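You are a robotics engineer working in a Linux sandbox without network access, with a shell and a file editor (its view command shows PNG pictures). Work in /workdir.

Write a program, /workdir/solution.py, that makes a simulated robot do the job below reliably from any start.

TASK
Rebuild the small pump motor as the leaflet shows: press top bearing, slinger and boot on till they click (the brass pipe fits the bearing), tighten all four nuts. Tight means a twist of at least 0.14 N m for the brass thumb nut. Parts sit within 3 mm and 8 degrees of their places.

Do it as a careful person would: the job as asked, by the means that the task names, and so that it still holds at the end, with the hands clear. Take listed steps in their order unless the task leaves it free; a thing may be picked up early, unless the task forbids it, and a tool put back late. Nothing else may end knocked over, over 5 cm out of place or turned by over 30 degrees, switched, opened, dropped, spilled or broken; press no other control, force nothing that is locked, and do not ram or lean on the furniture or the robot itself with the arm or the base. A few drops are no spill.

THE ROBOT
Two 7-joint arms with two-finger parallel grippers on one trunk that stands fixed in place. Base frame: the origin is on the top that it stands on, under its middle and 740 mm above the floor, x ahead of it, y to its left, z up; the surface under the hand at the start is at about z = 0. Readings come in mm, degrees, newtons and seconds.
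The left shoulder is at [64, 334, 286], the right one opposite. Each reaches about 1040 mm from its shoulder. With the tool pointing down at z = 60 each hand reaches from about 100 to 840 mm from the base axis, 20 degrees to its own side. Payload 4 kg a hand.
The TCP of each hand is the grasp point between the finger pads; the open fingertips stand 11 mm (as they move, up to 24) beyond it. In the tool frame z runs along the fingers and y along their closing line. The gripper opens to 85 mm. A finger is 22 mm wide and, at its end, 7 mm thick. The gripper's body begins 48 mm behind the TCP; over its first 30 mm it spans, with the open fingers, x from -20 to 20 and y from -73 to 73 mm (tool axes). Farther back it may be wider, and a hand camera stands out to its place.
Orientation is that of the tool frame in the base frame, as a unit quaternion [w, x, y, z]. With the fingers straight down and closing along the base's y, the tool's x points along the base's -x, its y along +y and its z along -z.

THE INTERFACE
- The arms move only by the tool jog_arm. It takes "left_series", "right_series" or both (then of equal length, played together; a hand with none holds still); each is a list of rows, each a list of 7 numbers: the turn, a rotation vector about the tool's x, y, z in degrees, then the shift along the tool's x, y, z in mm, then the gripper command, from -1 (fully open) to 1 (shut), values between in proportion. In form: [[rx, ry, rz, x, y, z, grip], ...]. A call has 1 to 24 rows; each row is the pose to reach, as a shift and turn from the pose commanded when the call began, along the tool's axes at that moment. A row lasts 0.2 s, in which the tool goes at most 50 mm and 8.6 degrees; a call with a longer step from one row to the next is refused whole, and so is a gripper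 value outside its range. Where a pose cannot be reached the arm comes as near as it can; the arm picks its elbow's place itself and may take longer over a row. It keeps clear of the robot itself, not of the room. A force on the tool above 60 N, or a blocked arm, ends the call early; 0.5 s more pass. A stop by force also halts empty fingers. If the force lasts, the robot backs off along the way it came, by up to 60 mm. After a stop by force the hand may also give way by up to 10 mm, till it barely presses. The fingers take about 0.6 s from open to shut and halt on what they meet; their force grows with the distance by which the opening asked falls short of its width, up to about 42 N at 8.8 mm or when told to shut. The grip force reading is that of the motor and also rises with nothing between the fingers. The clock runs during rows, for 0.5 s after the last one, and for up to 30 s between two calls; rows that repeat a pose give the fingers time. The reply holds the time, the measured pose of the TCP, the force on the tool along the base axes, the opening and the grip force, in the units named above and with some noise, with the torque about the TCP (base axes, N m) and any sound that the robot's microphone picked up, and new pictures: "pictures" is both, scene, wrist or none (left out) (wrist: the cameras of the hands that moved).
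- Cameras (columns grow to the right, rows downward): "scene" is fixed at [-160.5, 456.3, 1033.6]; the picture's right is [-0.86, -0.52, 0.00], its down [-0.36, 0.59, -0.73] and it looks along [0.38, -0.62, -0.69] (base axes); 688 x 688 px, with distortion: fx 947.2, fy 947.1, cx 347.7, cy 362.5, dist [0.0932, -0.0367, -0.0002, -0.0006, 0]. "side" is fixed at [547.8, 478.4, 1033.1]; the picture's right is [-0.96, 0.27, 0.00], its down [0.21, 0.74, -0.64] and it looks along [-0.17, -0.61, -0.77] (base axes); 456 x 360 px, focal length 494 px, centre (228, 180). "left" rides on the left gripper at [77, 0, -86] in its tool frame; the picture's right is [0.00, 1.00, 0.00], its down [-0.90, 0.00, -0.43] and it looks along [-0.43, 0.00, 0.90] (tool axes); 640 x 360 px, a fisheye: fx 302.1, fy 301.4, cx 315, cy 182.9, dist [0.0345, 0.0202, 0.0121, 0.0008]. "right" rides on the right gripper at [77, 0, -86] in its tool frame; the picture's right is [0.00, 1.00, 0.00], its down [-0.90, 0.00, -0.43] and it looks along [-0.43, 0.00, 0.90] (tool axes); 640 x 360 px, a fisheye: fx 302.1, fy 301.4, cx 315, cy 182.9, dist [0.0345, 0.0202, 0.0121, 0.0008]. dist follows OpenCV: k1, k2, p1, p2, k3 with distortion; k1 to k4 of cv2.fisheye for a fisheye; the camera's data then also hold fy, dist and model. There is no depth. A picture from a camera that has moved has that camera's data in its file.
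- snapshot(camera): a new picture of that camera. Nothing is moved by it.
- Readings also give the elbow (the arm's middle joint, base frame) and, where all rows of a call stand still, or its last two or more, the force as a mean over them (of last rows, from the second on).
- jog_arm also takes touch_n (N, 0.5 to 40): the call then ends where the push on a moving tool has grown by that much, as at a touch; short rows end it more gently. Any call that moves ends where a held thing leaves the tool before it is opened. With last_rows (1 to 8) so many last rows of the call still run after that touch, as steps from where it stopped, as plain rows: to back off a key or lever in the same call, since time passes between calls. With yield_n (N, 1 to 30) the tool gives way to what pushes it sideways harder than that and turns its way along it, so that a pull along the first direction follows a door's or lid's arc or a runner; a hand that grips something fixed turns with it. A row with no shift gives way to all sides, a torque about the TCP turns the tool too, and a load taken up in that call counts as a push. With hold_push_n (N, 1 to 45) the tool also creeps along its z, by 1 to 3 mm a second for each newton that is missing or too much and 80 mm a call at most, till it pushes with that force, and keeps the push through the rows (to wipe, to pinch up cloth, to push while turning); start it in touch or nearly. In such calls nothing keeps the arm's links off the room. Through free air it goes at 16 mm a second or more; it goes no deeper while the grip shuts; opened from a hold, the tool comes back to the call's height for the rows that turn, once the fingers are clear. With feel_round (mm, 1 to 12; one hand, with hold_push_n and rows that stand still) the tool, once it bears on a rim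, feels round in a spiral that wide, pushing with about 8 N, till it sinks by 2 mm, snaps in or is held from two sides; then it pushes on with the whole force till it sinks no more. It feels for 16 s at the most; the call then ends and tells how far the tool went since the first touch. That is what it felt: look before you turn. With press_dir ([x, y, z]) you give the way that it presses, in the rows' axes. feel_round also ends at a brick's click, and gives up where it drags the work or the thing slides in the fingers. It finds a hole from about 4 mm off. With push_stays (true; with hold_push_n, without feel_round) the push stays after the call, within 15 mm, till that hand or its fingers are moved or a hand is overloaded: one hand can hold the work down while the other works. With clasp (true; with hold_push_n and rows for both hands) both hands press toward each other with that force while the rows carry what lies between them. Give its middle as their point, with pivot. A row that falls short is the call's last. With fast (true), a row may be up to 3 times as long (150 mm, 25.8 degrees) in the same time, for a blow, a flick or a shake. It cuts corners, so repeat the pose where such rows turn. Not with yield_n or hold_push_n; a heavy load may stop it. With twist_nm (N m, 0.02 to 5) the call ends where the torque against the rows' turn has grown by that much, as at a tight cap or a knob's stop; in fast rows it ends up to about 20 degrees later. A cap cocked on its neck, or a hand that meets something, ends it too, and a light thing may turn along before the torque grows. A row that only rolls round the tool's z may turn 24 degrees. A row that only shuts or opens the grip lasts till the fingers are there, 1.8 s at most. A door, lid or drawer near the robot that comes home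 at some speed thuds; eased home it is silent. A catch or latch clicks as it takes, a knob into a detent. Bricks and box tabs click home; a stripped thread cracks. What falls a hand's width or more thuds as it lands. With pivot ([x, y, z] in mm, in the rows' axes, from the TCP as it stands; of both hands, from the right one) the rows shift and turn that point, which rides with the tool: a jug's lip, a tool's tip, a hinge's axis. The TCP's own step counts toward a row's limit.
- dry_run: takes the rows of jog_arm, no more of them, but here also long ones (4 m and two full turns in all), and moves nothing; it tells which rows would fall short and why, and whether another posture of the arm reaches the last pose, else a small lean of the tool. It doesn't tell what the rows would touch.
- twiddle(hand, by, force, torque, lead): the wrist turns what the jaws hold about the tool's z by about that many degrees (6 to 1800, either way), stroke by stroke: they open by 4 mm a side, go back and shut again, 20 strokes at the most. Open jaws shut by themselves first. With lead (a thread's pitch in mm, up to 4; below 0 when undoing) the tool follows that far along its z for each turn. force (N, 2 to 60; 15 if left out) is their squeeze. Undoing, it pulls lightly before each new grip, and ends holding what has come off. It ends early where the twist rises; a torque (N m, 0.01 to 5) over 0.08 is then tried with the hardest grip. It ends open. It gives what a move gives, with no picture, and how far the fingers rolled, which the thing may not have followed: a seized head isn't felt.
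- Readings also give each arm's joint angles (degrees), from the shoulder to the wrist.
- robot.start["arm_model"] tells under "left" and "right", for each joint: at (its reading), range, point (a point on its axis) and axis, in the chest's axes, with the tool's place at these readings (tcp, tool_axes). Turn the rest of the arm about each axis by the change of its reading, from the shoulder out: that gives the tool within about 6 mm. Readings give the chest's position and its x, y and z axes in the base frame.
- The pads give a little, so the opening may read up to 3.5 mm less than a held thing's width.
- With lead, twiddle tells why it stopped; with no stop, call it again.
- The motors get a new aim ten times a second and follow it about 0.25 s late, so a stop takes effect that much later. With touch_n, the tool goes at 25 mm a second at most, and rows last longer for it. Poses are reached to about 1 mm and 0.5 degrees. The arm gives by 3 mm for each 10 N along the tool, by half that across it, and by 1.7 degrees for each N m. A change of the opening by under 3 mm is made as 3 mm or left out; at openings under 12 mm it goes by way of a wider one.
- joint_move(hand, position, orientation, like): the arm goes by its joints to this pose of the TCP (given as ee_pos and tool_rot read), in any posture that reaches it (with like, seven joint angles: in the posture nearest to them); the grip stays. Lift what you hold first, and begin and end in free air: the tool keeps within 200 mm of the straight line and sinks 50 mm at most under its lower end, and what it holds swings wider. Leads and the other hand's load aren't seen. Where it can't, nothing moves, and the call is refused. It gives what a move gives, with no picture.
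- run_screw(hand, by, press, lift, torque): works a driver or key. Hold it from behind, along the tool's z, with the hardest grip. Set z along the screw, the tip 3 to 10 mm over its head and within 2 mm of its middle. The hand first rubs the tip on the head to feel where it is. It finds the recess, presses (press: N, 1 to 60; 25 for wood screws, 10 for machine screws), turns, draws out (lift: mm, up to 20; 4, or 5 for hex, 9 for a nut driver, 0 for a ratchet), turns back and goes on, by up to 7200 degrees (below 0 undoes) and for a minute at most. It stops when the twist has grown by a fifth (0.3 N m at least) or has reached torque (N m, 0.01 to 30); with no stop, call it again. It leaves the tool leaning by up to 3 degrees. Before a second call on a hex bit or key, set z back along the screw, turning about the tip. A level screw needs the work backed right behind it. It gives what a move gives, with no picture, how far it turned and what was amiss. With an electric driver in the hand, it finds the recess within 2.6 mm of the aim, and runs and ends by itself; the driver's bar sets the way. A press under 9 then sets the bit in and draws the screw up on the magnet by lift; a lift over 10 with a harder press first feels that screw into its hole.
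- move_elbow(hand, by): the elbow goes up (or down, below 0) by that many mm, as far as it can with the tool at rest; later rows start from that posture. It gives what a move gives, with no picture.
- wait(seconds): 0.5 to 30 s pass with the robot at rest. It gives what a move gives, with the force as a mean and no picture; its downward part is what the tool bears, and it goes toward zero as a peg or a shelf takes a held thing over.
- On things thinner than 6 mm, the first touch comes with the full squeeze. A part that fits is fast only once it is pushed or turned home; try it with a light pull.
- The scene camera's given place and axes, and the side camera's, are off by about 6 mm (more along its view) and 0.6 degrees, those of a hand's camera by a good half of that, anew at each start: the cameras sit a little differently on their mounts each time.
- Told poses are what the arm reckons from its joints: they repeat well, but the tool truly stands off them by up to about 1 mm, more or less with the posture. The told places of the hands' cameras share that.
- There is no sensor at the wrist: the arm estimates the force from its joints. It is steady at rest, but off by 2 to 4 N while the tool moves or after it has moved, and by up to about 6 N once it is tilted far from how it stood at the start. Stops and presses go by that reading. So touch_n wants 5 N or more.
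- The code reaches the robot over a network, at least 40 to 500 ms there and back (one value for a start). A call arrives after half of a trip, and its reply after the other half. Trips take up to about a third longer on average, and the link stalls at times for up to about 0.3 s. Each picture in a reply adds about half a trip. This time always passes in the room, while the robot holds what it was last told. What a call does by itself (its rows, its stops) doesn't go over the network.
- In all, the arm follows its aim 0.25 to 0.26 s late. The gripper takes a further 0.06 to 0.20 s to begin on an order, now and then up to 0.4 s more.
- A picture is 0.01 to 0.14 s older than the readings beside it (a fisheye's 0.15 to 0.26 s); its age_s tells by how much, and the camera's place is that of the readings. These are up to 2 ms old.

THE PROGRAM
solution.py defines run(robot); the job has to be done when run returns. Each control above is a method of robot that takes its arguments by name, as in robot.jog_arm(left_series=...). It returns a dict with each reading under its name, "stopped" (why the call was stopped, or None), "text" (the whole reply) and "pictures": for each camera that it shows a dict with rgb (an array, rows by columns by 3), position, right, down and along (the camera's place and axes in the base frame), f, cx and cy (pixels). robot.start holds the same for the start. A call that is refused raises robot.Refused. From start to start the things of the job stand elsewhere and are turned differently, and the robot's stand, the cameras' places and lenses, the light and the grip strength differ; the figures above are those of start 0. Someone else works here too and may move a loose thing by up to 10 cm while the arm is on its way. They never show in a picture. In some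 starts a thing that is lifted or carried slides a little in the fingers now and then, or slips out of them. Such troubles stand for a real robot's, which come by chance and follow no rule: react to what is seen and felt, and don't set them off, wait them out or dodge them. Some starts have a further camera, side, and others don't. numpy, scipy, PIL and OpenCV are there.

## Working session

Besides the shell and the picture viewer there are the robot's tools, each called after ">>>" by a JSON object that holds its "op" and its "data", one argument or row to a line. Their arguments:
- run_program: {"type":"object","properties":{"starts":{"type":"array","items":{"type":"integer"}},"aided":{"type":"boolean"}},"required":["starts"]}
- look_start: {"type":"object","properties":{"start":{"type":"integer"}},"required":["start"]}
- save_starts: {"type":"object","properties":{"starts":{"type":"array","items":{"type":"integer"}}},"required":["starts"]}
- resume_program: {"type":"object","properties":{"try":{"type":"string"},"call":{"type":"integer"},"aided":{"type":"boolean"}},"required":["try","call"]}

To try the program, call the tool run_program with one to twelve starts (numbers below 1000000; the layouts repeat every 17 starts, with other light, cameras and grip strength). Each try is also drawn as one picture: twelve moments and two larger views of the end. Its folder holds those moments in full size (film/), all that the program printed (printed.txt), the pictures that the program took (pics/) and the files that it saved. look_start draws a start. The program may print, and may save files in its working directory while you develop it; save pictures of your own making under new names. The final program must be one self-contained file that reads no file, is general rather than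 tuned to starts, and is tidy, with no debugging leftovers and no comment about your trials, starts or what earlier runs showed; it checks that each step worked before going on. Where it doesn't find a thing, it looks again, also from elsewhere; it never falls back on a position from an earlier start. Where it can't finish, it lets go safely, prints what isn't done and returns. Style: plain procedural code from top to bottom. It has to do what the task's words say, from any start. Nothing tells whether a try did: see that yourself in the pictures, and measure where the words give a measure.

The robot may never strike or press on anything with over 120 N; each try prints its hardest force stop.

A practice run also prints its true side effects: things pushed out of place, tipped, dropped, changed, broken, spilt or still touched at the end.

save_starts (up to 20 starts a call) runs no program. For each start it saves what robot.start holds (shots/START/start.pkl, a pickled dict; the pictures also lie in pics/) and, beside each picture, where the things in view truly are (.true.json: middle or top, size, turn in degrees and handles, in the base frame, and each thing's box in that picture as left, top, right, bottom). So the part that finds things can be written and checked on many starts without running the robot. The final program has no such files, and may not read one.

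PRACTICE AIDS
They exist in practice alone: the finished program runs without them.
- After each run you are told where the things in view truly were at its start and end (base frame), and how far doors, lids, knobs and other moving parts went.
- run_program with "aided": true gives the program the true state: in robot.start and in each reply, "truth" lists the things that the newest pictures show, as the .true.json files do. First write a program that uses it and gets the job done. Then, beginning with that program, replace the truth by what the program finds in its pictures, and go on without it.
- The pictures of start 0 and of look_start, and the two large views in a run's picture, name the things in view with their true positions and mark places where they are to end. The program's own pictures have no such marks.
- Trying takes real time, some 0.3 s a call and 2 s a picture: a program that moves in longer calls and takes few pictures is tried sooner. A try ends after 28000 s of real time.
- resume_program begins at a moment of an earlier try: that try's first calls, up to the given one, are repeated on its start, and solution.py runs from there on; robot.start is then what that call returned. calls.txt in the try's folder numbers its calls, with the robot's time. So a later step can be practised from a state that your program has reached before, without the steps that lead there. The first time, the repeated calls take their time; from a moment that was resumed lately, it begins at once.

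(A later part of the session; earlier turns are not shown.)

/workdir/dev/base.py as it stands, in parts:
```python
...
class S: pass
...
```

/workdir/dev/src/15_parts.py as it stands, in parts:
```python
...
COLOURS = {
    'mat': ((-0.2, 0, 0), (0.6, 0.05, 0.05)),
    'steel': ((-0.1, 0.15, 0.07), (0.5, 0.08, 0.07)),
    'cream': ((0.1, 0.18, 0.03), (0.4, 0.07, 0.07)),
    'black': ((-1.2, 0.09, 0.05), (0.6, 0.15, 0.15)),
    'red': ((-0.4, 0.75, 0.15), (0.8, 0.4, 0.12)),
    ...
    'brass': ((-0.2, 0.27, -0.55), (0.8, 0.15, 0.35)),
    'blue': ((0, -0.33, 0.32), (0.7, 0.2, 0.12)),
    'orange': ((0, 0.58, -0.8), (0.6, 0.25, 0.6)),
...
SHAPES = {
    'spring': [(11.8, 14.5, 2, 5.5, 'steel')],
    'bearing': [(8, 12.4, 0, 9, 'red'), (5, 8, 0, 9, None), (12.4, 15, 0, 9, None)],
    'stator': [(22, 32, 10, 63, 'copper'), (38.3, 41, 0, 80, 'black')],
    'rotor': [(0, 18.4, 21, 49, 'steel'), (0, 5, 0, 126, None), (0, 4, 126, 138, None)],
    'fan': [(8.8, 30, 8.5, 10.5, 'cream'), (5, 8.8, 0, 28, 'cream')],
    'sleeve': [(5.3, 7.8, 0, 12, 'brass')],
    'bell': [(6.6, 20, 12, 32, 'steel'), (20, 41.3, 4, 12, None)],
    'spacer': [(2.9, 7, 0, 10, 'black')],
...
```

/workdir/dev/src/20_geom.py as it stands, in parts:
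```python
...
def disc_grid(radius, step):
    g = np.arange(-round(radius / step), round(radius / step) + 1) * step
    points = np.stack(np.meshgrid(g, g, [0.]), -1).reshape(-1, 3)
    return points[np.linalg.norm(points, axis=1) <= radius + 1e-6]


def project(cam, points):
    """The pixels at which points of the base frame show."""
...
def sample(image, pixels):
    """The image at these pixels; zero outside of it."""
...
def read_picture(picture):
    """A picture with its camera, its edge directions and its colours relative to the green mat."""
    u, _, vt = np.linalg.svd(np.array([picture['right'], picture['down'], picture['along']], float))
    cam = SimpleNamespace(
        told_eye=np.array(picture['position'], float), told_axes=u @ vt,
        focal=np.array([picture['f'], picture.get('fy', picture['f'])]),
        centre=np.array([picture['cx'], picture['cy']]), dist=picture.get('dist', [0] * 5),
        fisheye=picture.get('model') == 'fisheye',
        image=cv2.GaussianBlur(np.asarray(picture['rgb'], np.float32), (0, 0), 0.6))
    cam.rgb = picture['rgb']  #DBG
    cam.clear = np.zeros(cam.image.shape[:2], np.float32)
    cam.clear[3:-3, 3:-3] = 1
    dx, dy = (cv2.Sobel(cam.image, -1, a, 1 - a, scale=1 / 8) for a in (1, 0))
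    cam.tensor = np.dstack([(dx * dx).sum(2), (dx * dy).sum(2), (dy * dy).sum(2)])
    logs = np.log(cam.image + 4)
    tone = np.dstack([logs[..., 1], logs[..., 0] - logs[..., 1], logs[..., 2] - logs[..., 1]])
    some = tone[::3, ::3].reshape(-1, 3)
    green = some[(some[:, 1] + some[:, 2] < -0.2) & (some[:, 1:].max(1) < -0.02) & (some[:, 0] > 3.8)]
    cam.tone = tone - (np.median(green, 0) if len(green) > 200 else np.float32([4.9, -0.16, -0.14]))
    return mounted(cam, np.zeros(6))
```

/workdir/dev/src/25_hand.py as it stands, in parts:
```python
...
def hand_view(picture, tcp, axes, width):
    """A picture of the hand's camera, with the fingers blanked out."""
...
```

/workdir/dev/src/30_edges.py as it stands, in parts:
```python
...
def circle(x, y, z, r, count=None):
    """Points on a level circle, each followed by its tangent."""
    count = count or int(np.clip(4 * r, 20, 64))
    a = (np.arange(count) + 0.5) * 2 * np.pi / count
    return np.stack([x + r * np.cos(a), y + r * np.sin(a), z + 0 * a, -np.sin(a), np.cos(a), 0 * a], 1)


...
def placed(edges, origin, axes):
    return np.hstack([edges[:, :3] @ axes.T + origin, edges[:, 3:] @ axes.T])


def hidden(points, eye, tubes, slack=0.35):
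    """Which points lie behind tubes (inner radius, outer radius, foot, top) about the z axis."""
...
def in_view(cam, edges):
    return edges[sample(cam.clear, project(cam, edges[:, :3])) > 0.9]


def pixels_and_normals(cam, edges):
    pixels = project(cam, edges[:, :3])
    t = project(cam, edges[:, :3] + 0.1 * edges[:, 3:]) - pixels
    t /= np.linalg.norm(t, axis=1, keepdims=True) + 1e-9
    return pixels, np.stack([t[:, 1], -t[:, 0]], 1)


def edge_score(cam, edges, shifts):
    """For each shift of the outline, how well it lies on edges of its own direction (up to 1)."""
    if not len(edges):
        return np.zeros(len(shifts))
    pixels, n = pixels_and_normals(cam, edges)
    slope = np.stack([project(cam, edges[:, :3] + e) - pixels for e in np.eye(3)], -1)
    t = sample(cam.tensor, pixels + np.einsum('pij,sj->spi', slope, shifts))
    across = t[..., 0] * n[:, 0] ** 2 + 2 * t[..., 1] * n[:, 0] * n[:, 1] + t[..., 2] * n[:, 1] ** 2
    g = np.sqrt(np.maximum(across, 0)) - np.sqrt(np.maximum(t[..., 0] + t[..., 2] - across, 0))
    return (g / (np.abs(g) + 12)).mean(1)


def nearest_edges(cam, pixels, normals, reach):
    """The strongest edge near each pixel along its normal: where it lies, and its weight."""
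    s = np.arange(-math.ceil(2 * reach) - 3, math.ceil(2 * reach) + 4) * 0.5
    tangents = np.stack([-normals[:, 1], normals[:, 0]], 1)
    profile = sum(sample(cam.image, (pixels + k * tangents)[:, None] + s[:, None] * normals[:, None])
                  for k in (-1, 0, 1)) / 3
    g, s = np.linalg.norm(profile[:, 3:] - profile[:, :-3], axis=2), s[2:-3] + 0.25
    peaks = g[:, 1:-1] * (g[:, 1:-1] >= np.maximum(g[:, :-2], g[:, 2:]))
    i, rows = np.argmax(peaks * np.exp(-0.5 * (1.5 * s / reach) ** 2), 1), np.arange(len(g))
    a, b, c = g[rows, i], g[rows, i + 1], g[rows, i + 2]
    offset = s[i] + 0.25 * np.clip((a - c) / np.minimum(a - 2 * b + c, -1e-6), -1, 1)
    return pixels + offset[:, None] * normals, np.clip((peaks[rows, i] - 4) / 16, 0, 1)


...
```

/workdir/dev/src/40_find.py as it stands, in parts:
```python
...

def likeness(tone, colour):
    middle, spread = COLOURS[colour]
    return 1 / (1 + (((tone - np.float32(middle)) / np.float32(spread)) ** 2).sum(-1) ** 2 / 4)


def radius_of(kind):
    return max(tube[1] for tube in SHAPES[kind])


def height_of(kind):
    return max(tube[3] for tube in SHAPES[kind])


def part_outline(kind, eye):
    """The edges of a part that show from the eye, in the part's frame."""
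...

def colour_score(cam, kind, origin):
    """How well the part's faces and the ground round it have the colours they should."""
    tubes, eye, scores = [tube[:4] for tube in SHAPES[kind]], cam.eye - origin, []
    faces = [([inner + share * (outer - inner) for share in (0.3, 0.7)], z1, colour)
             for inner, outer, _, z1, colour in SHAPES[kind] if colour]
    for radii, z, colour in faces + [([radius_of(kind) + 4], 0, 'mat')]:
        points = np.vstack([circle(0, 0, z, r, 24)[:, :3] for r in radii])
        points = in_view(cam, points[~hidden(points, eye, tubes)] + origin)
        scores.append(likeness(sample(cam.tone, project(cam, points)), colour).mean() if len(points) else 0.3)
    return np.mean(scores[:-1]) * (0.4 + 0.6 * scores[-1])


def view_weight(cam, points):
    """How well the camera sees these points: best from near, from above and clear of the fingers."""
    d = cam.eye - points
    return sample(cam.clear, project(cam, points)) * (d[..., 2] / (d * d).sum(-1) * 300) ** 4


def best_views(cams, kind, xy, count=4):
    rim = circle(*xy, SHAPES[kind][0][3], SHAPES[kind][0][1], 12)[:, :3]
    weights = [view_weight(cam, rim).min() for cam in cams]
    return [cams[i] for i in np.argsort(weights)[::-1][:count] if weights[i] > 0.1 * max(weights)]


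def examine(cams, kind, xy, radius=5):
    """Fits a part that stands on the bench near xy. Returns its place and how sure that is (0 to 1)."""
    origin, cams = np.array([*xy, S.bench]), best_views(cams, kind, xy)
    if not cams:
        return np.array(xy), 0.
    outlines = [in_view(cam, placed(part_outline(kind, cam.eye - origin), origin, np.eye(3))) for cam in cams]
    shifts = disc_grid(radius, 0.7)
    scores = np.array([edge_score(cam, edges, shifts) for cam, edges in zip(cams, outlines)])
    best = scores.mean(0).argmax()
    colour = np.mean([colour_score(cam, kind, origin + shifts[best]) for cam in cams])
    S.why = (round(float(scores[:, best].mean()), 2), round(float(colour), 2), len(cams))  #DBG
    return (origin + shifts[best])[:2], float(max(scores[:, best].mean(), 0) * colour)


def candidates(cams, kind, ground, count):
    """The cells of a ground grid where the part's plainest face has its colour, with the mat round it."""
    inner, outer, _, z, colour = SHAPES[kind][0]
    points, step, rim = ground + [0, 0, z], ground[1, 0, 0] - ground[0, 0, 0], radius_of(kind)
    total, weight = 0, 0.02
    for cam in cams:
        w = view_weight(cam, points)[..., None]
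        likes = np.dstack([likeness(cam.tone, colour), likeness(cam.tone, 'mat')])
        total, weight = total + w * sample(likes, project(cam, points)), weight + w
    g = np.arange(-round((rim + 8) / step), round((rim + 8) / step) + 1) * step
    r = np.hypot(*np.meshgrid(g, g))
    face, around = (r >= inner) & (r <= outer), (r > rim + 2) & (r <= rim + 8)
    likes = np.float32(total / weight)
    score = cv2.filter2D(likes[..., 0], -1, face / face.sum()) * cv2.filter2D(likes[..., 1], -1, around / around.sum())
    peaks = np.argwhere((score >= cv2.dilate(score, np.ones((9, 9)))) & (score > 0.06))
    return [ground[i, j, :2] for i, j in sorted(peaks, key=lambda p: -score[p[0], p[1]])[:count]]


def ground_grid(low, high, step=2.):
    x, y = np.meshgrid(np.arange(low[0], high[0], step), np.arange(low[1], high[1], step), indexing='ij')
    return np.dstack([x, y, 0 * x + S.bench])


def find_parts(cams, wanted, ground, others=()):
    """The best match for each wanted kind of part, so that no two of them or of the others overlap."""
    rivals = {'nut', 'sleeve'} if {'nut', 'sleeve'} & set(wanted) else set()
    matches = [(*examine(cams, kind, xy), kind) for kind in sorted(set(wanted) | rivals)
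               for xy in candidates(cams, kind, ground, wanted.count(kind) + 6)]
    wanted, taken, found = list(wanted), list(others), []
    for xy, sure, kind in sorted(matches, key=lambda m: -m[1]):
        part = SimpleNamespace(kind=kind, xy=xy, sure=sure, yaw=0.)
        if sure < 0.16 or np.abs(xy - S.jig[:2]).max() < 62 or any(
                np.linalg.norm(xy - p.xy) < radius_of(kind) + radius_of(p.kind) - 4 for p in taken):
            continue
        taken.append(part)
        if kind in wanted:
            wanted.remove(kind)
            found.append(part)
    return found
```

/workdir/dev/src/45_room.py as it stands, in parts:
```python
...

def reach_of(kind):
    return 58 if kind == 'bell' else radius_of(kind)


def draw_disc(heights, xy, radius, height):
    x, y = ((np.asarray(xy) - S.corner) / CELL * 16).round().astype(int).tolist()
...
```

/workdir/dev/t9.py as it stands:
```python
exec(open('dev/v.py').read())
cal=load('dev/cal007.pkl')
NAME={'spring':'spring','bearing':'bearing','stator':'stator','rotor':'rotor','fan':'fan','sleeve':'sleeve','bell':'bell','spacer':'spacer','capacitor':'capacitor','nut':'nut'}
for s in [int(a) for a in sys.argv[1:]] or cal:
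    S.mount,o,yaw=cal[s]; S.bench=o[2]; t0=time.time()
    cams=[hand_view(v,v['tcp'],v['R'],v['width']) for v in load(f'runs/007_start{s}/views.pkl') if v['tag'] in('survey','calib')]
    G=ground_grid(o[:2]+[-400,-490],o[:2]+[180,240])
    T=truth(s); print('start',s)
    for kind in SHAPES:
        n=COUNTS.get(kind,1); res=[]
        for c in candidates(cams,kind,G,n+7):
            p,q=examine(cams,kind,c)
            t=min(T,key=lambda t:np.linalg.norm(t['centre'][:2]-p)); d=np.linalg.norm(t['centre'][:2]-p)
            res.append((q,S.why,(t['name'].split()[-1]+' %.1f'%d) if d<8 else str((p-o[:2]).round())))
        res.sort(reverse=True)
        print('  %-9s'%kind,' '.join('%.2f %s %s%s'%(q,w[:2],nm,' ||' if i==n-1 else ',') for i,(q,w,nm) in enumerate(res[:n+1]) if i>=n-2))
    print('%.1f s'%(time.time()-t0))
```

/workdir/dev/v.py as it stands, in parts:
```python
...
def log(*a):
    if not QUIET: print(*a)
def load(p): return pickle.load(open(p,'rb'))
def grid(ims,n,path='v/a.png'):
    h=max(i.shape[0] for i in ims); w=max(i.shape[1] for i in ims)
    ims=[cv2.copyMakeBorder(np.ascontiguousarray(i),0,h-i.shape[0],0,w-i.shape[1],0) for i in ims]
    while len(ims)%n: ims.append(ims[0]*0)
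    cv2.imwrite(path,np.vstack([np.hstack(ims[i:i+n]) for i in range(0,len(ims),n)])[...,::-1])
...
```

View /workdir/v/a.png

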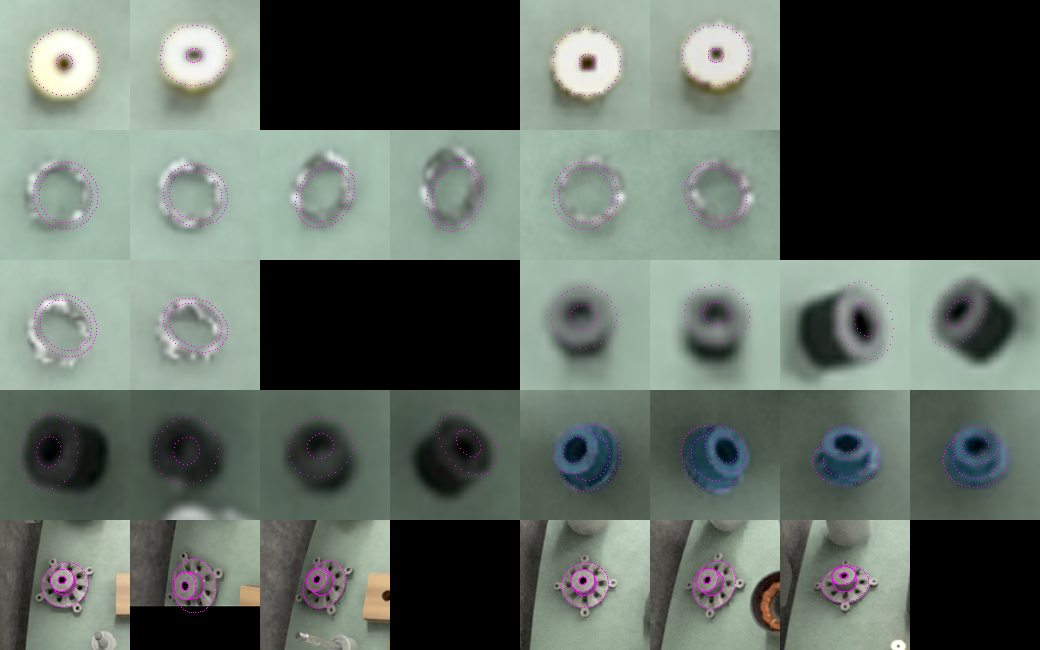

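```bash
cd /workdir; python3 - <<'E'
p='dev/src/15_parts.py'; s=open(p).read()
s=s.replace("'bell': [(6.6, 20, 12, 32, 'steel'), (20, 41.3, 4, 12, None)],","'bell': [(20, 41.3, 4, 12, 'steel'), (6.6, 20, 12, 32, 'steel')],")
s=s.replace("'steel': ((-0.1, 0.15, 0.07), (0.5, 0.08, 0.07)),","'glare': ((0.5, 0.15, 0), (0.25, 0.08, 0.2)),\n    'steel': ((-0.2, 0.15, 0.07), (0.7, 0.07, 0.07)),")
s=s.replace("'black': ((-1.2, 0.09, 0.05), (0.6, 0.15, 0.15)),","'black': ((-1.2, 0.09, 0.05), (0.7, 0.15, 0.15)),")
s=s.replace("'blue': ((0, -0.33, 0.32), (0.7, 0.2, 0.12)),","'blue': ((-0.2, -0.33, 0.32), (0.9, 0.2, 0.12)),")
s=s.replace("'mat': ((-0.2, 0, 0), (0.6, 0.05, 0.05)),","'mat': ((-0.3, 0, 0), (0.7, 0.05, 0.05)),")
open(p,'w').write(s)
p='dev/src/20_geom.py'; s=open(p).read()
s=s.replace("""    dx, dy = (cv2.Sobel(cam.image, -1, a, 1 - a, scale=1 / 8) for a in (1, 0))
    cam.tensor = np.dstack([(dx * dx).sum(2), (dx * dy).sum(2), (dy * dy).sum(2)])
    logs = np.log(cam.image + 4)
""","""    logs = np.log(cam.image + 4)
    cam.image = np.sqrt(128 * cam.image + 500) * 2
    cam.image += cv2.GaussianBlur(cam.image - cam.image.mean(2, keepdims=True), (0, 0), 0.7) * 1.5
    dx, dy = (cv2.Sobel(cam.image, -1, a, 1 - a, scale=1 / 8) for a in (1, 0))
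    cam.tensor = np.dstack([(dx * dx).sum(2), (dx * dy).sum(2), (dy * dy).sum(2)])
""")
s=s.replace("""        image=cv2.GaussianBlur""","""        likes={}, image=cv2.GaussianBlur""")
open(p,'w').write(s)
p='dev/src/30_edges.py'; s=open(p).read()
a=s.index('def edge_score'); b=s.index('def nearest_edges')
s=s[:a]+'''def shifted(cam, image, points, shifts):
    """The image at these points, for each small shift of them."""
    pixels = project(cam, points)
    slope = np.stack([project(cam, points + e) - pixels for e in np.eye(3)], -1)
    return sample(image, pixels + np.einsum('pij,sj->spi', slope, shifts))


def edge_score(cam, edges, shifts):
    """For each shift of the outline, how well it lies on edges of its own direction (up to 1)."""
    if not len(edges):
        return np.zeros(len(shifts))
    n, t = pixels_and_normals(cam, edges)[1], shifted(cam, cam.tensor, edges[:, :3], shifts)
    across = t[..., 0] * n[:, 0] ** 2 + 2 * t[..., 1] * n[:, 0] * n[:, 1] + t[..., 2] * n[:, 1] ** 2
    g = np.sqrt(np.maximum(across, 0)) - np.sqrt(np.maximum(t[..., 0] + t[..., 2] - across, 0))
    return (g / (np.abs(g) + 12)).mean(1)


'''+s[b:]
open(p,'w').write(s)
p='dev/src/40_find.py'; s=open(p).read()
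a=s.index('def likeness'); b=s.index('def radius_of')
s=s[:a]+'''def likeness(cam, colour):
    """How much each pixel looks like that colour (0 to 1)."""
    if colour not in cam.likes:
        middle, spread = np.float32(COLOURS[colour])
        like = 1 / (1 + (((cam.tone - middle) / spread) ** 2).sum(-1) ** 2 / 4)
        cam.likes[colour] = np.maximum(like, 0.6 * likeness(cam, 'glare')) if colour == 'brass' else like
    return cam.likes[colour]


'''+s[b:]
a=s.index('def colour_score'); b=s.index('def view_weight')
s=s[:a]+'''def colour_score(cam, kind, origin, shifts):
    """For each shift, how well the part's faces and the ground round it have the colours they should."""
    tubes, eye, scores = [tube[:4] for tube in SHAPES[kind]], cam.eye - origin, []
    faces = [([inner + share * (outer - inner) for share in (0.3, 0.7)], z1, colour)
             for inner, outer, _, z1, colour in SHAPES[kind] if colour]
    ground = [radius_of(kind) + 3] + [7] * (kind == 'spring')
    for radii, z, colour in faces + [(ground, 0, 'mat')]:
        points = np.vstack([circle(0, 0, z, r, 24)[:, :3] for r in radii])
        points = in_view(cam, points[~hidden(points, eye, tubes)] + origin)
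        scores.append(shifted(cam, likeness(cam, colour), points, shifts).mean(1) if len(points) else 0 * shifts[:, 0])
    return np.mean(scores[:-1], 0) * (0.4 + 0.6 * scores[-1])


'''+s[b:]
a=s.index("    outlines = [in_view(cam, placed(part_outline"); b=s.index('def candidates')
s=s[:a]+'''    shifts = disc_grid(radius, radius / 7)
    edges = np.mean([edge_score(cam, in_view(cam, placed(part_outline(kind, cam.eye - origin), origin, np.eye(3))), shifts)
                     for cam in cams], 0)
    colours = np.mean([colour_score(cam, kind, origin, shifts) for cam in cams], 0)
    scores = (edges + 0.2 * (kind == 'spring')) * colours
    S.why = (round(float(edges[scores.argmax()]), 2), round(float(colours[scores.argmax()]), 2), len(cams))  #DBG
    return (origin + shifts[scores.argmax()])[:2], float(scores.max())


'''+s[b:]
s=s.replace("np.dstack([likeness(cam.tone, colour), likeness(cam.tone, 'mat')])","np.dstack([likeness(cam, colour), likeness(cam, 'mat')])")
s=s.replace("def examine(cams, kind, xy, radius=5):","def examine(cams, kind, xy):").replace("shifts = disc_grid(radius, radius / 7)","shifts = disc_grid(4 + radius_of(kind) / 5, 0.7)")
open(p,'w').write(s)
p='dev/src/45_room.py'; s=open(p).read()
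s=s.replace("likeness(cam.tone, 'mat')","likeness(cam, 'mat')")
open(p,'w').write(s)
E
python3 dev/t10.py; sed -i 's/i>=n-2/i>=n-1/' dev/t9.py; python3 dev/t9.py > /tmp/t9.txt; for k in spring bearing stator rotor fan sleeve bell spacer nut slinger capacitor boot pipe; do echo $k $(grep "^  $k" /tmp/t9.txt | sed -E 's/^ +[a-z]+ +([0-9.]+) .*\|\| ?([0-9.]*).*/\1\/\2/'); done; python3 dev/t8.py | cut -c1-150
```

```text
start 0 20 of 20 [('boot', 0.35), ('bell', 0.35), ('stator', 0.34)]
  wall -490.0 5.1 s
start 3 20 of 20 [('rotor', 0.36), ('stator', 0.36), ('bell', 0.31)]
  wall -488.0 4.1 s
start 4 20 of 20 [('bell', 0.36), ('stator', 0.34), ('boot', 0.33)]
  wall -490.0 4.3 s
start 7 20 of 20 [('nut', 0.33), ('rotor', 0.32), ('slinger', 0.3)]
  wall -490.0 4.1 s
start 9 20 of 20 MISS small ball bearing [463.0, -384.0, 5.0] bearing [ 460.9  -386.28] [('rotor', 0.37), ('bell', 0.36), ('spacer', 0.29)]
  wall -488.0 4.1 s
start 12 18 of 20 MISS stud spacer [100.0, -172.0, 5.0] bearing [118.42 -97.84] MISS stud spacer [169.0, -297.0, 5.0] rotor [ 203.12 -239.14] [('stator', 0.31), ('sleeve', 0.27), ('spring', 0.23)]
  wall -491.99999999999994 4.1 s
start 13 20 of 20 [('spacer', 0.31), ('spring', 0.29), ('fan', 0.24)]
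  wall -490.0 3.8 s
start 14 20 of 20 [('nut', 0.35), ('capacitor', 0.35), ('bearing', 0.31)]
  wall -489.99999999999994 3.3 s
start 15 20 of 20 [('nut', 0.34), ('bell', 0.34), ('spring', 0.31)]
  wall -490.00000000000006 3.3 s
spring 0.52/0.15 0.68/0.18 0.59/0.18 0.49/0.15 0.44/0.16 0.23/0.15 0.29/0.19 0.45/0.17 0.31/0.16
bearing 0.54/0.23 0.65/0.24 0.58/0.24 0.47/0.27 0.45/0.25 0.50/0.23 0.52/0.24 0.31/0.23 0.43/0.17
stator 0.34/0.04 0.36/0.03 0.34/0.03 0.36/0.04 0.41/0.04 0.31/0.04 0.42/0.03 0.36/0.02 0.37/0.04
rotor 0.40/0.14 0.36/0.12 0.41/0.11 0.32/0.13 0.37/0.12 0.41/0.14 0.41/0.14 0.52/0.14 0.37/0.12
fan 0.41/0.06 0.39/0.05 0.41/0.02 0.39/0.05 0.45/0.05 0.49/0.05 0.24/0.04 0.41/0.07 0.46/0.07
sleeve 0.51/0.27 0.58/0.28 0.39/0.29 0.47/0.32 0.51/0.31 0.34/0.28 0.44/0.32 0.37/0.24 0.57/0.30
bell 0.35/0.10 0.31/0.09 0.36/0.06 0.34/0.05 0.36/0.10 0.35/0.10 0.32/0.07 0.36/0.09 0.34/0.08
spacer 0.49/0.10 0.54/0.28 0.47/0.08 0.49/0.10 0.29/0.05 0.09/0.09 0.31/0.07 0.39/0.11 0.55/0.10
nut 0.44/0.31 0.49/0.32 0.51/0.26 0.33/0.29 0.50/0.31 0.51/0.19 0.55/0.30 0.35/0.19 0.34/0.30
slinger 0.44/0.08 0.52/0.09 0.40/0.07 0.30/0.08 0.45/0.08 0.42/0.09 0.55/0.08 0.43/0.08 0.35/0.09
capacitor 0.41/0.08 0.53/0.11 0.46/0.13 0.36/0.11 0.40/0.09 0.41/0.10 0.38/0.07 0.35/0.10 0.41/0.13
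boot 0.35/0.16 0.47/0.13 0.33/0.19 0.49/0.13 0.53/0.16 0.62/0.23 0.48/0.17 0.49/0.14 0.44/0.14
pipe 0.50/0.09 0.51/0.14 0.53/0.05 0.51/0.09 0.60/0.07 0.49/0.06 0.54/0.08 0.56/0.35 0.54/0.10
0 [ 385. -231.] [-1.04 -1.88  0.03  0.21 -0.23 -0.12] [ 379.9  -231.29    0.  ] -0.28 0.81 0.3s | [0. 0. 0.][-0.1  0.  -0.3][-0.   0.1  0.1][ 0.  -0.1
3 [382.  66.] [ 2.55 -1.19 -0.01  0.11 -0.39 -0.17] [379.69  67.04  -0.  ] 0.1 0.8 0.3s | [0.  0.1 0.1][-0.1 -0.   0. ][-0.  -0.  -0.3][-0.   0.1  0.2
4 [ 382. -234.] [ 3.55  0.45  4.03  0.06 -0.36 -0.12] [ 380.47 -231.2     0.02] -0.2 0.79 0.3s | [ 0.1 -0.   0.2][ 0.  -0.   0.2][-0.   0.1 -0.2][ 0.1
7 [ 382. -228.] [4.79 0.33 5.48 0.08 0.02 0.06] [ 379.49 -233.14    0.03] -0.27 0.79 0.3s | [ 0.1  0.1 -0.4][-0.2 -0.1 -0.6][0.  0.2 0.3][ 0.  -0.   0
9 [385.  72.] [-0.36 -0.29  1.2   0.13 -0.01 -0.05] [380.33  67.1    0.01] -0.38 0.77 0.3s | [-0.   0.1 -0.1][ 0.  -0.   0.2][ 0.1  0.1 -0.2][ 0.  -0.
12 [ 379. -231.] [ 1.24 -0.88  6.06  0.03 -0.35 -0.15] [ 379.75 -231.12    0.03] -0.29 0.8 0.3s | [ 0.  -0.  -0.1][ 0.   0.1 -0.1][0.  0.  0.1][-0.1 -
13 [334.  69.] [ 0.71  1.93  1.22  0.08 -0.32 -0.17] [330.2   68.55   0.  ] 0.3 0.78 0.3s | [-0.  -0.2 -0.4][ 0.2 -0.   0.5][-0.1 -0.1  0.1][-0.   0.1
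14 [ 334. -282.] [ 1.15  0.46 -8.91  0.09  0.11  0.1 ] [ 329.08 -282.64   -0.05] -0.14 0.84 0.3s | [-0.   0.2  0.2][0.1 0.1 0.2][ 0.   0.1 -0.4][-0.1 
15 [ 325. -282.] [ 2.79  3.09 11.04 -0.03 -0.01  0.01] [ 329.2  -281.97    0.06] -0.08 0.8 0.3s | [ 0.   0.  -0.3][-0.1 -0.2  0.1][-0.   0.1  0.4][0. 
[0.26 0.1  0.61 0.13]
```

```bash
cd /workdir; python3 - <<'E'
p='dev/src/40_find.py'; s=open(p).read()
s=s.replace("np.dstack([likeness(cam, colour), likeness(cam, 'mat')])","np.dstack([likeness(cam, colour) * (1 - likeness(cam, 'mat')), likeness(cam, 'mat')])")
s=s.replace("wanted.count(kind) + 6","wanted.count(kind) + 8").replace("(score > 0.06)","(score > 0.04)")
open(p,'w').write(s)
E
python3 dev/t10.py | grep -v wall; python3 - <<'E'
import pickle,numpy as np
st=pickle.load(open('/workdir/shots/0/start.pkl','rb'))
m=st['arm_model']['right']
for k,v in m.items(): print(k,np.array(v).round(2).tolist())
E
cat runs/007_start0/log.txt | head -20; cat runs/007_start0/calls.txt | head; ls runs/007_start0
```

```text
start 0 20 of 20 [('boot', 0.35), ('bell', 0.35), ('stator', 0.34)]
start 3 20 of 20 [('rotor', 0.36), ('stator', 0.35), ('bell', 0.31)]
start 4 20 of 20 [('bell', 0.36), ('stator', 0.34), ('boot', 0.33)]
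start 7 20 of 20 [('nut', 0.33), ('rotor', 0.32), ('slinger', 0.3)]
start 9 20 of 20 [('rotor', 0.37), ('bell', 0.36), ('spacer', 0.29)]
start 12 18 of 20 MISS stud spacer [100.0, -172.0, 5.0] bearing [118.45 -97.82] MISS stud spacer [169.0, -297.0, 5.0] rotor [ 203.15 -239.12] [('stator', 0.31), ('sleeve', 0.27), ('spring', 0.23)]
start 13 20 of 20 MISS stud spacer [188.0, -152.0, 5.0] rotor [ 277.5  -163.45] [('bell', 0.32), ('spring', 0.3), ('fan', 0.24)]
start 14 20 of 20 [('nut', 0.35), ('capacitor', 0.35), ('bearing', 0.31)]
start 15 20 of 20 [('nut', 0.34), ('bell', 0.34), ('spring', 0.31)]
at [-5.28, 4.93, 29.88, 91.74, -2.47, 83.97, -144.7]
range [[-175.0, 175.0], [-126.0, 126.0], [-175.0, 175.0], [2.0, 145.0], [-175.0, 175.0], [-117.0, 117.0], [-175.0, 175.0]]
point [[60.0, -330.0, -128.3], [59.5, -335.4, 0.0], [76.9, -343.4, 209.6], [98.6, -339.8, 419.0], [271.4, -454.4, 396.8], [357.4, -515.2, 385.7], [357.6, -515.1, 218.3]]
axis [[0.0, 0.0, 1.0], [0.09, 1.0, 0.0], [-0.09, 0.01, -1.0], [0.57, 0.82, -0.04], [-0.81, 0.57, 0.1], [0.58, 0.82, 0.0], [-0.0, 0.0, 1.0]]
0/0 [ 385. -230.] [ 357.7 -515.2  362.  -180.    -0. ] [ 456.   -57.8  392.2 -180.    -0. ]
7/8 jmove [ 385. -230.  175.  -90.    0.] [  17.   14.   -0.  117.    0.   48. -107.] 0.0 [18.4, 14.4, 1.7, 117.2, -0.4, 48.3, -106.3] None
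14/19 jmove [ 385. -230.  290.    0.    0.] [ 17.   6.  -0. 103.  -0.  71. -17.] 0.0 [15.4, 6.1, -1.8, 103.5, 0.3, 70.5, -17.2] None
22/30 jmove [ 385. -230.  175.   90.    0.] [ 17.  14.  -0. 117.   0.  48.  73.] 0.0 [15.1, 14.6, -2.5, 116.9, 1.2, 48.7, 71.6] None
29/40 jmove [ 385. -230.  175.    0.    0.] [ 17.  14.  -0. 117.   0.  48. -17.] 0.0 [17.6, 14.5, 1.0, 117.2, -0.5, 48.3, -16.1] None
34/47 jmove [ 445. -200.  300.    0.    0.] [ 19.  14.   0.  91.  -0.  75. -18.] 0.0 [19.0, 14.3, 0.7, 91.3, -0.3, 74.5, -17.9] None
36/52 jmove [ 445. -380.  300.    0.    0.] [-8. 12.  0. 94. -0. 74.  8.] 0.0 [-7.3, 11.8, 0.7, 94.4, -0.3, 73.7, 8.2] None
39/57 jmove [ 445. -560.  300.    0.    0.] [-31.  20.   0.  83.  -0.  77.  31.] 0.0 [-30.5, 19.9, 0.9, 83.3, -0.5, 76.9, 31.7] None
42/61 jmove [ 255. -560.  300.    0.    0.] [-50.   0.  -0. 108.  -0.  72.  50.] 0.0 [-43.0, 0.1, 7.1, 107.9, -0.1, 72.0, 50.4] None
45/66 jmove [ 135. -580.  300.    0.    0.] [-74.  -5.  -0. 113.  -0.  72.  74.] 0.0 [-66.0, -5.4, 6.9, 113.0, 0.7, 72.5, 72.9] None
49/70 jmove [ 255. -380.  300.    0.    0.] [-15. -14.  -0. 120.  -0.  74.  15.] 0.0 [-14.8, -13.9, 0.0, 119.6, 0.0, 74.3, 15.1] None
53/76 jmove [ 255. -200.  300.    0.    0.] [ 33.  -9.  -0. 116.  -0.  73. -33.] 0.0 [33.7, -9.0, 0.3, 116.1, 0.0, 73.0, -33.1] None
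56/81 jmove [ 165. -140.  300.    0.    0.] [ 61. -12.  -0. 118.  -0.  74. -61.] 0.0 [60.4, -11.6, -0.2, 118.0, -0.1, 73.5, -60.3] None
59/86 jmove [ 400 -100  300    0    0] [ 34.  15.   0.  91.  -0.  75. -34.] 0.0 [33.2, 15.0, -0.7, 90.3, 0.0, 74.8, -33.6] None
72/96 jmove [430.   119.23 432.48  90.    64.5 ] [-12.  12.  -1. 102. -62.  88. -63.] 0.0 [-12.3, 12.7, -2.0, 102.0, -62.2, 88.2, -63.6] None
89/122 jmove [ 400 -100  300   90    0] [34. 15.  0. 91. -0. 75. 56.] 0.0 [34.2, 14.7, 0.4, 90.8, 0.0, 74.5, 56.2] None
1 3.9 s jog_arm
2 6.8 s joint_move
3 8.2 s wait
4 8.6 s snapshot
5 14.3 s joint_move
6 15.7 s wait
7 16.1 s snapshot
8 21.8 s joint_move
9 23.1 s wait
10 23.5 s snapshot
calls.txt
film
film.png
log.txt
pics
printed.txt
solution.py
views.pklTraceback (most recent call last):
  File "<stdin>", line 4, in <module>
numpy._core._exceptions._UFuncOutputCastingError: Cannot cast ufunc 'multiply' output from dtype('float64') to dtype('bool') with casting rule 'same_kind'
```

```bash
cd /workdir; cat > /tmp/a.py <<'E'
exec(open('dev/v.py').read())
cal=load('dev/cal007.pkl'); ims=[]
for s,kind,xys in [(12,'spacer',[(100,-172),(169,-297)]),(13,'spacer',[(188,-152)])]:
    S.mount,o,yaw=cal[s]; S.bench=o[2]
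    cams=[hand_view(v,v['tcp'],v['R'],v['width']) for v in load(f'runs/007_start{s}/views.pkl') if v['tag'] in('survey','calib')]
    G=ground_grid(o[:2]+[-400,-490],o[:2]+[180,240])
    for c in candidates(cams,kind,G,30): print(s,c,examine(cams,kind,c),S.why)
    for xy in xys:
        print(xy,examine(cams,kind,xy),S.why)
        for c in best_views(cams,kind,xy): print(sample(c.tone,project(c,circle(*xy,10,5,8)[:,:3])).mean(0),sample(c.tone,project(c,circle(*xy,0,13,8)[:,:3])).mean(0))
E
python3 /tmp/a.py
```

```text
12 [ 495.75 -637.12] (array([ 493.65, -638.52]), 0.4622757858214295) (0.52, 0.89, 2)
12 [ 229.75 -721.12] (array([ 226.25, -720.42]), 0.0789398957994702) (0.11, 0.73, 2)
12 [ 271.75 -721.12] (array([ 267.55, -719.72]), 0.08024837738282048) (0.11, 0.74, 2)
12 [ 203.75 -721.12] (array([ 200.95, -720.42]), 0.08489380943839814) (0.12, 0.73, 2)
12 [ 247.75 -721.12] (array([ 252.65, -721.82]), 0.0857616152578583) (0.12, 0.71, 2)
12 [ 169.75 -721.12] (array([ 168.35, -723.22]), 0.08498964511007688) (0.12, 0.68, 2)
12 [ 299.75 -721.12] (array([ 294.85, -720.42]), 0.08456283808086608) (0.11, 0.75, 2)
12 [ 323.75 -721.12] (array([ 323.05, -720.42]), 0.08812876841912506) (0.12, 0.76, 2)
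12 [ 285.75 -721.12] (array([ 280.85, -721.12]), 0.07577644650201099) (0.1, 0.73, 2)
12 [ 345.75 -721.12] (array([ 348.55, -720.42]), 0.08422368036845164) (0.11, 0.75, 3)
12 [ 489.75 -721.12] (array([ 487.65, -719.72]), 0.0970247984434036) (0.13, 0.78, 2)
12 [ 199.75 -133.12] (array([ 197.65, -132.42]), 0.41976086598305834) (0.55, 0.76, 4)
12 [ 515.75 -721.12] (array([ 518.55, -719.72]), 0.07511196325039682) (0.1, 0.75, 2)
12 [  81.75 -721.12] (array([  78.25, -720.42]), 0.07816922431698518) (0.11, 0.74, 2)
12 [ 379.75 -721.12] (array([ 384.65, -719.72]), 0.09137314563159844) (0.12, 0.75, 3)
12 [ 365.75 -721.12] (array([ 360.85, -721.82]), 0.07503789942461862) (0.11, 0.67, 3)
12 [  97.75 -721.12] (array([  94.25, -723.22]), 0.08866740591344928) (0.13, 0.7, 2)
12 [ 115.75 -721.12] (array([ 110.85, -720.42]), 0.08789000879285319) (0.12, 0.73, 2)
12 [ 529.75 -721.12] (array([ 530.45, -720.42]), 0.10221097783344067) (0.14, 0.75, 2)
12 [ 145.75 -721.12] (array([ 140.85, -721.82]), 0.07581817845703503) (0.11, 0.72, 2)
12 [ 441.75 -721.12] (array([ 444.55, -719.72]), 0.10654010924230609) (0.14, 0.77, 2)
12 [  65.75 -721.12] (array([  67.15, -721.82]), 0.07716173193915243) (0.11, 0.73, 1)
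12 [ 467.75 -721.12] (array([ 468.45, -719.72]), 0.08895249150673314) (0.12, 0.75, 2)
12 [ 547.75 -721.12] (array([ 551.25, -719.02]), 0.09403963567625209) (0.13, 0.74, 2)
12 [ 419.75 -721.12] (array([ 418.35, -720.42]), 0.08584773044814609) (0.11, 0.75, 2)
12 [  33.75 -721.12] (array([  33.75, -721.82]), 0.09303914534797483) (0.13, 0.72, 1)
12 [ 169.75 -295.12] (array([ 169.05, -295.12]), 0.3309136644990308) (0.46, 0.73, 4)
12 [ 101.75 -171.12] (array([ 100.35, -171.12]), 0.332596778650288) (0.56, 0.59, 4)
12 [   5.75 -721.12] (array([   9.25, -721.12]), 0.0951186716996166) (0.14, 0.68, 1)
12 [557.75   6.88] (array([562.65,   8.98]), 0.04871884127778206) (0.1, 0.49, 2)
(100, -172) (array([ 100.7, -170.6]), 0.3274875103124786) (0.55, 0.6, 4)
[-0.51  0.11  0.09] [0.03 0.03 0.02]
[-0.49  0.09  0.07] [0.   0.03 0.02]
[-0.03  0.1   0.09] [0.26 0.05 0.05]
[-0.57  0.08  0.09] [0.05 0.03 0.04]
(169, -297) (array([ 168.3, -295.6]), 0.329749388826097) (0.45, 0.74, 4)
[-1.58  0.07  0.04] [-0.8   0.   -0.02]
[-1.87  0.05  0.04] [-0.72  0.02 -0.  ]
[-1.6   0.03  0.01] [-0.76 -0.01 -0.03]
[-1.34  0.05  0.01] [-0.7   0.   -0.02]
13 [358.2  -53.45] (array([356.1 , -54.85]), 0.4780961436697044) (0.58, 0.82, 4)
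13 [ 464.2  -187.45] (array([ 463.5 , -188.15]), 0.43704739636025297) (0.49, 0.9, 4)
13 [ 190.2  -149.45] (array([ 189.5 , -151.55]), 0.31053771948084996) (0.48, 0.65, 4)
13 [30.2  86.55] (array([28.1 , 86.55]), 0.34104139885267726) (0.55, 0.62, 4)
13 [ 356.2  -351.45] (array([ 355.5 , -352.85]), 0.3431757100074319) (0.58, 0.59, 2)
13 [ 452.2  -421.45] (array([ 447.3 , -420.75]), 0.062339656131012854) (0.11, 0.58, 2)
13 [ 254.2  -355.45] (array([ 254.2 , -356.85]), 0.20775771905191753) (0.36, 0.57, 4)
13 [ 438.2  -421.45] (array([ 441.7 , -420.05]), 0.057229424839468364) (0.1, 0.59, 2)
13 [ 416.2  -421.45] (array([ 421.1 , -422.15]), 0.06482469264303937) (0.12, 0.55, 2)
13 [ 378.2  -421.45] (array([ 374.  , -420.75]), 0.060314950043197944) (0.11, 0.57, 2)
13 [ 236.2  -421.45] (array([ 241.1 , -423.55]), 0.06831120805414012) (0.1, 0.68, 3)
13 [ 470.2  -421.45] (array([ 466.  , -418.65]), 0.05351548751402414) (0.09, 0.58, 2)
13 [ 190.2  -421.45] (array([ 194.4 , -418.65]), 0.06874546071755233) (0.09, 0.78, 4)
13 [ 280.2  -421.45] (array([ 282.3 , -421.45]), 0.04288116830832391) (0.06, 0.7, 3)
13 [274.2  270.55] (array([272.1 , 274.05]), 0.0584524058609628) (0.09, 0.62, 4)
13 [316.2  292.55] (array([316.2 , 291.15]), 0.0362623138095817) (0.06, 0.57, 4)
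13 [ 504.2  -421.45] (array([ 502.1 , -420.05]), 0.05136822409135527) (0.09, 0.54, 2)
13 [ 208.2  -421.45] (array([ 211.7 , -417.95]), 0.08021230751038108) (0.1, 0.78, 4)
13 [ 304.2  -301.45] (array([ 302.8 , -304.25]), 0.22523089800280477) (0.5, 0.45, 4)
13 [248.2  -15.45] (array([246.1 , -18.95]), 0.030692353805869255) (0.07, 0.45, 4)
13 [ 340.2  -421.45] (array([ 338.8 , -418.65]), 0.04867445429982487) (0.08, 0.59, 3)
13 [36.2  34.55] (array([36.2 , 30.35]), 0.028418181278751363) (0.04, 0.71, 4)
13 [ 48.2  -15.45] (array([ 46.8 , -10.55]), 0.023988532266882672) (0.04, 0.64, 4)
13 [ 92.2  306.55] (array([ 95.  , 302.35]), 0.04521563465430241) (0.06, 0.71, 2)
13 [320.2  162.55] (array([318.8 , 166.75]), 0.05897493592575719) (0.14, 0.42, 4)
13 [318.2  148.55] (array([318.2 , 146.45]), 0.047252262155081534) (0.11, 0.43, 4)
13 [ 132.2  -421.45] (array([ 132.9 , -417.95]), 0.0688023590656258) (0.08, 0.82, 4)
13 [ 114.2  -421.45] (array([ 114.2 , -424.25]), 0.05632715868332016) (0.08, 0.75, 4)
13 [ 36.2  -29.45] (array([ 37.6 , -31.55]), 0.046977902229864796) (0.06, 0.74, 4)
13 [ 306.2  -403.45] (array([ 306.9 , -404.85]), 0.21052234744784093) (0.46, 0.46, 3)
(188, -152) (array([ 190.1, -151.3]), 0.31213168884187537) (0.46, 0.68, 4)
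[-0.44  0.07  0.07] [0.03 0.01 0.01]
[-0.63  0.05  0.06] [-0.02  0.    0.  ]
[-0.28  0.1   0.08] [0.12 0.03 0.03]
[-0.33  0.09  0.08] [0.1  0.02 0.02]
```

```bash
cd /workdir; python3 - <<'E'
p='dev/src/40_find.py'; s=open(p).read()
s=s.replace("""    score = cv2.filter2D(likes[..., 0], -1, face / face.sum()) * cv2.filter2D(likes[..., 1], -1, around / around.sum())
""","""    face, around = (cv2.filter2D(likes[..., i], -1, ring / ring.sum(), borderType=cv2.BORDER_CONSTANT)
                    for i, ring in enumerate((face, around)))
    score = face * around ** (2 if rim < 16 else 1)
""")
s=s.replace("key=lambda m: -m[1]):","key=lambda m: -m[1] - (radius_of(m[2]) > 25)):")
s=s.replace("< radius_of(kind) + radius_of(p.kind) - 4","< radius_of(kind) + reach_of(p.kind) - 6").replace("(score > 0.04)","(score > 0.03)")
s=s.replace('''def height_of(kind):''','''def reach_of(kind):
    return 58 if kind == 'bell' else radius_of(kind)


def height_of(kind):''')
open(p,'w').write(s)
p='dev/src/45_room.py'; s=open(p).read()
s=s.replace('''def reach_of(kind):
    return 58 if kind == 'bell' else radius_of(kind)


''','')
open(p,'w').write(s)
E
python3 dev/t10.py | grep -v wall
```

```text
start 0 20 of 20 [('capacitor', 0.41), ('rotor', 0.4), ('boot', 0.35)]
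start 3 20 of 20 [('nut', 0.49), ('boot', 0.46), ('rotor', 0.36)]
start 4 20 of 20 [('slinger', 0.4), ('sleeve', 0.39), ('boot', 0.33)]
start 7 19 of 20 [('nut', 0.33), ('rotor', 0.32), ('slinger', 0.3)]
start 9 20 of 20 [('capacitor', 0.4), ('rotor', 0.37), ('spacer', 0.29)]
start 12 20 of 20 [('spacer', 0.33), ('sleeve', 0.27), ('spring', 0.23)]
start 13 20 of 20 [('spacer', 0.34), ('spacer', 0.31), ('spring', 0.3)]
start 14 20 of 20 [('nut', 0.35), ('capacitor', 0.35), ('bearing', 0.31)]
start 15 20 of 20 [('slinger', 0.35), ('nut', 0.34), ('spring', 0.31)]
```

```bash
cd /workdir; python3 dev/t9.py 7 | cut -c1-150; python3 -c "
import pickle
print([(p.kind,p.xy.round().tolist()) for p in pickle.load(open('dev/state007.pkl','rb'))[7]['loose']])"
```

```text
start 7
  spring    0.48 (0.42, 0.78) spring 1.4 || 0.18 (0.71, 0.2) bearing 1.8,
  bearing   0.47 (0.73, 0.64) bearing 1.5 || 0.27 (0.46, 0.58) [-120.  227.],
  stator    0.37 (0.76, 0.48) stator 1.3 || 0.04 (0.17, 0.21) [  48. -296.],
  rotor     0.32 (0.37, 0.86) rotor 1.4 || 0.10 (0.16, 0.64) [ -49. -380.],
  fan       0.39 (0.52, 0.75) fan 1.5 || 0.08 (0.19, 0.39) [ -60. -391.],
  sleeve    0.48 (0.67, 0.71) sleeve 1.4 || 0.35 (0.55, 0.64) [-114. -172.],
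  bell      0.35 (0.5, 0.69) bell 1.7 || 0.05 (0.12, 0.42) [ -16. -141.],
  spacer    0.49 (0.6, 0.81) spacer 1.4 || 0.25 (0.58, 0.43) [   1. -425.],
  nut       0.33 (0.78, 0.42) nut 1.8 || 0.28 (0.43, 0.66) sleeve 0.8,
  slinger   0.30 (0.58, 0.51) [-123. -331.] || 0.08 (0.26, 0.32) [58. 53.],
  capacitor 0.36 (0.62, 0.58) capacitor 1.3 || 0.11 (0.26, 0.42) [-217. -363.],
  boot      0.49 (0.71, 0.7) [-255.  125.] || 0.15 (0.33, 0.46) [-107. -166.],
  pipe      0.09 (0.27, 0.33) [-217. -363.] || 0.03 (0.11, 0.31) [-103. -144.],
3.7 s
[('fan', [359.0, -364.0]), ('stator', [52.0, -554.0]), ('bell', [331.0, -655.0]), ('spacer', [266.0, -227.0]), ('nut', [267.0, -404.0]), ('bearing', [301.0, -504.0]), ('nut', [461.0, -455.0]), ('spacer', [184.0, -271.0]), ('spacer', [293.0, -156.0]), ('boot', [124.0, -109.0]), ('spacer', [380.0, -114.0]), ('spring', [232.0, -146.0]), ('nut', [171.0, -330.0]), ('sleeve', [507.0, -490.0]), ('bearing', [457.0, -306.0]), ('capacitor', [183.0, -217.0]), ('nut', [153.0, -598.0]), ('rotor', [482.0, -611.0]), ('slinger', [257.0, -564.0])]
```

```bash
cd /workdir; cat > /tmp/a.py <<'E'
exec(open('dev/v.py').read())
V=load('runs/007_start7/views.pkl')
grid([v['rgb'][::-1,::-1] for v in V if v['tag']=='survey'][1:3],2)
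E
python3 /tmp/a.py
```

```text
(no output)
```

View /workdir/v/a.png

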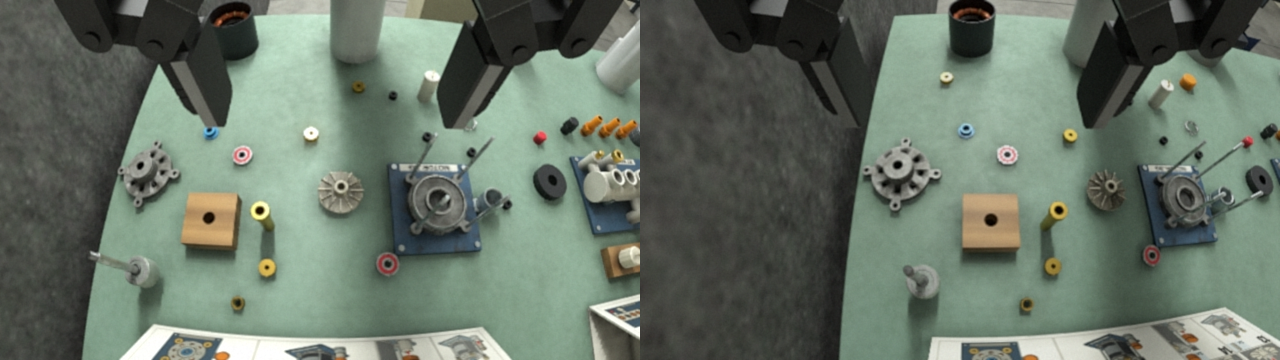

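```bash
cd /workdir; cat > /tmp/a.py <<'E'
exec(open('dev/v.py').read())
cal=load('dev/cal007.pkl'); ims=[]
s=7;kind='pipe'
S.mount,o,yaw=cal[s]; S.bench=o[2]
cams=[hand_view(v,v['tcp'],v['R'],v['width']) for v in load(f'runs/007_start{s}/views.pkl') if v['tag'] in('survey','calib')]
G=ground_grid(o[:2]+[-400,-490],o[:2]+[180,240])
for c in candidates(cams,kind,G,20): print(s,c,examine(cams,kind,c),S.why)
E
python3 /tmp/a.py
```

```text
7 [ 469.49 -445.14] (array([ 471.59, -445.14]), 0.02953842588665246) (0.1, 0.29, 4)
7 [ 471.49 -473.14] (array([ 471.49, -472.44]), 0.027289758914951744) (0.09, 0.29, 4)
7 [ 161.49 -595.14] (array([ 162.19, -595.84]), 0.08705310807002774) (0.27, 0.33, 2)
7 [ 277.49 -429.14] (array([ 274.69, -428.44]), 0.026341836271667265) (0.09, 0.29, 4)
7 [ 219.49 -323.14] (array([ 218.09, -321.04]), 0.023623077711329876) (0.08, 0.3, 4)
7 [ 461.49 -405.14] (array([ 460.79, -405.84]), 0.014405798113916573) (0.05, 0.32, 4)
7 [ 275.49 -375.14] (array([ 276.19, -377.24]), 0.0327073023111456) (0.11, 0.31, 4)
7 [ 177.49 -369.14] (array([ 177.49, -369.84]), 0.016542310192947766) (0.06, 0.3, 4)
7 [ 509.49 -499.14] (array([ 510.19, -503.34]), 0.021404140299158256) (0.12, 0.17, 3)
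7 [ 261.49 -433.14] (array([ 257.99, -428.24]), 0.0009190789606403296) (0.01, 0.1, 4)
7 [ 129.49 -113.14] (array([ 129.49, -116.64]), 0.044748800091374316) (0.13, 0.34, 2)
7 [ 405.49 -457.14] (array([ 405.49, -457.14]), 0.5057313289297714) (0.67, 0.76, 4)
7 [ 309.49 -367.14] (array([ 308.79, -366.44]), 0.018431995405626605) (0.06, 0.31, 4)
7 [ 415.49 -423.14] (array([ 414.79, -421.04]), 0.004422617261038532) (0.02, 0.29, 4)
7 [ 365.49 -519.14] (array([ 371.09, -521.24]), 0.007484278803325312) (0.04, 0.18, 4)
7 [ 363.49 -557.14] (array([ 362.09, -551.54]), 0.0017254240674489656) (0.02, 0.07, 3)
7 [ 461.49 -419.14] (array([ 460.79, -423.34]), 0.026394463431394014) (0.09, 0.29, 4)
7 [ 183.49 -215.14] (array([ 189.09, -215.14]), 0.054211170750398524) (0.13, 0.42, 4)
7 [ 515.49 -337.14] (array([ 514.09, -331.54]), 0.0010717530759786877) (0.01, 0.1, 3)
7 [ 363.49 -545.14] (array([ 358.59, -541.64]), 0.005382239051313398) (0.07, 0.08, 4)
```

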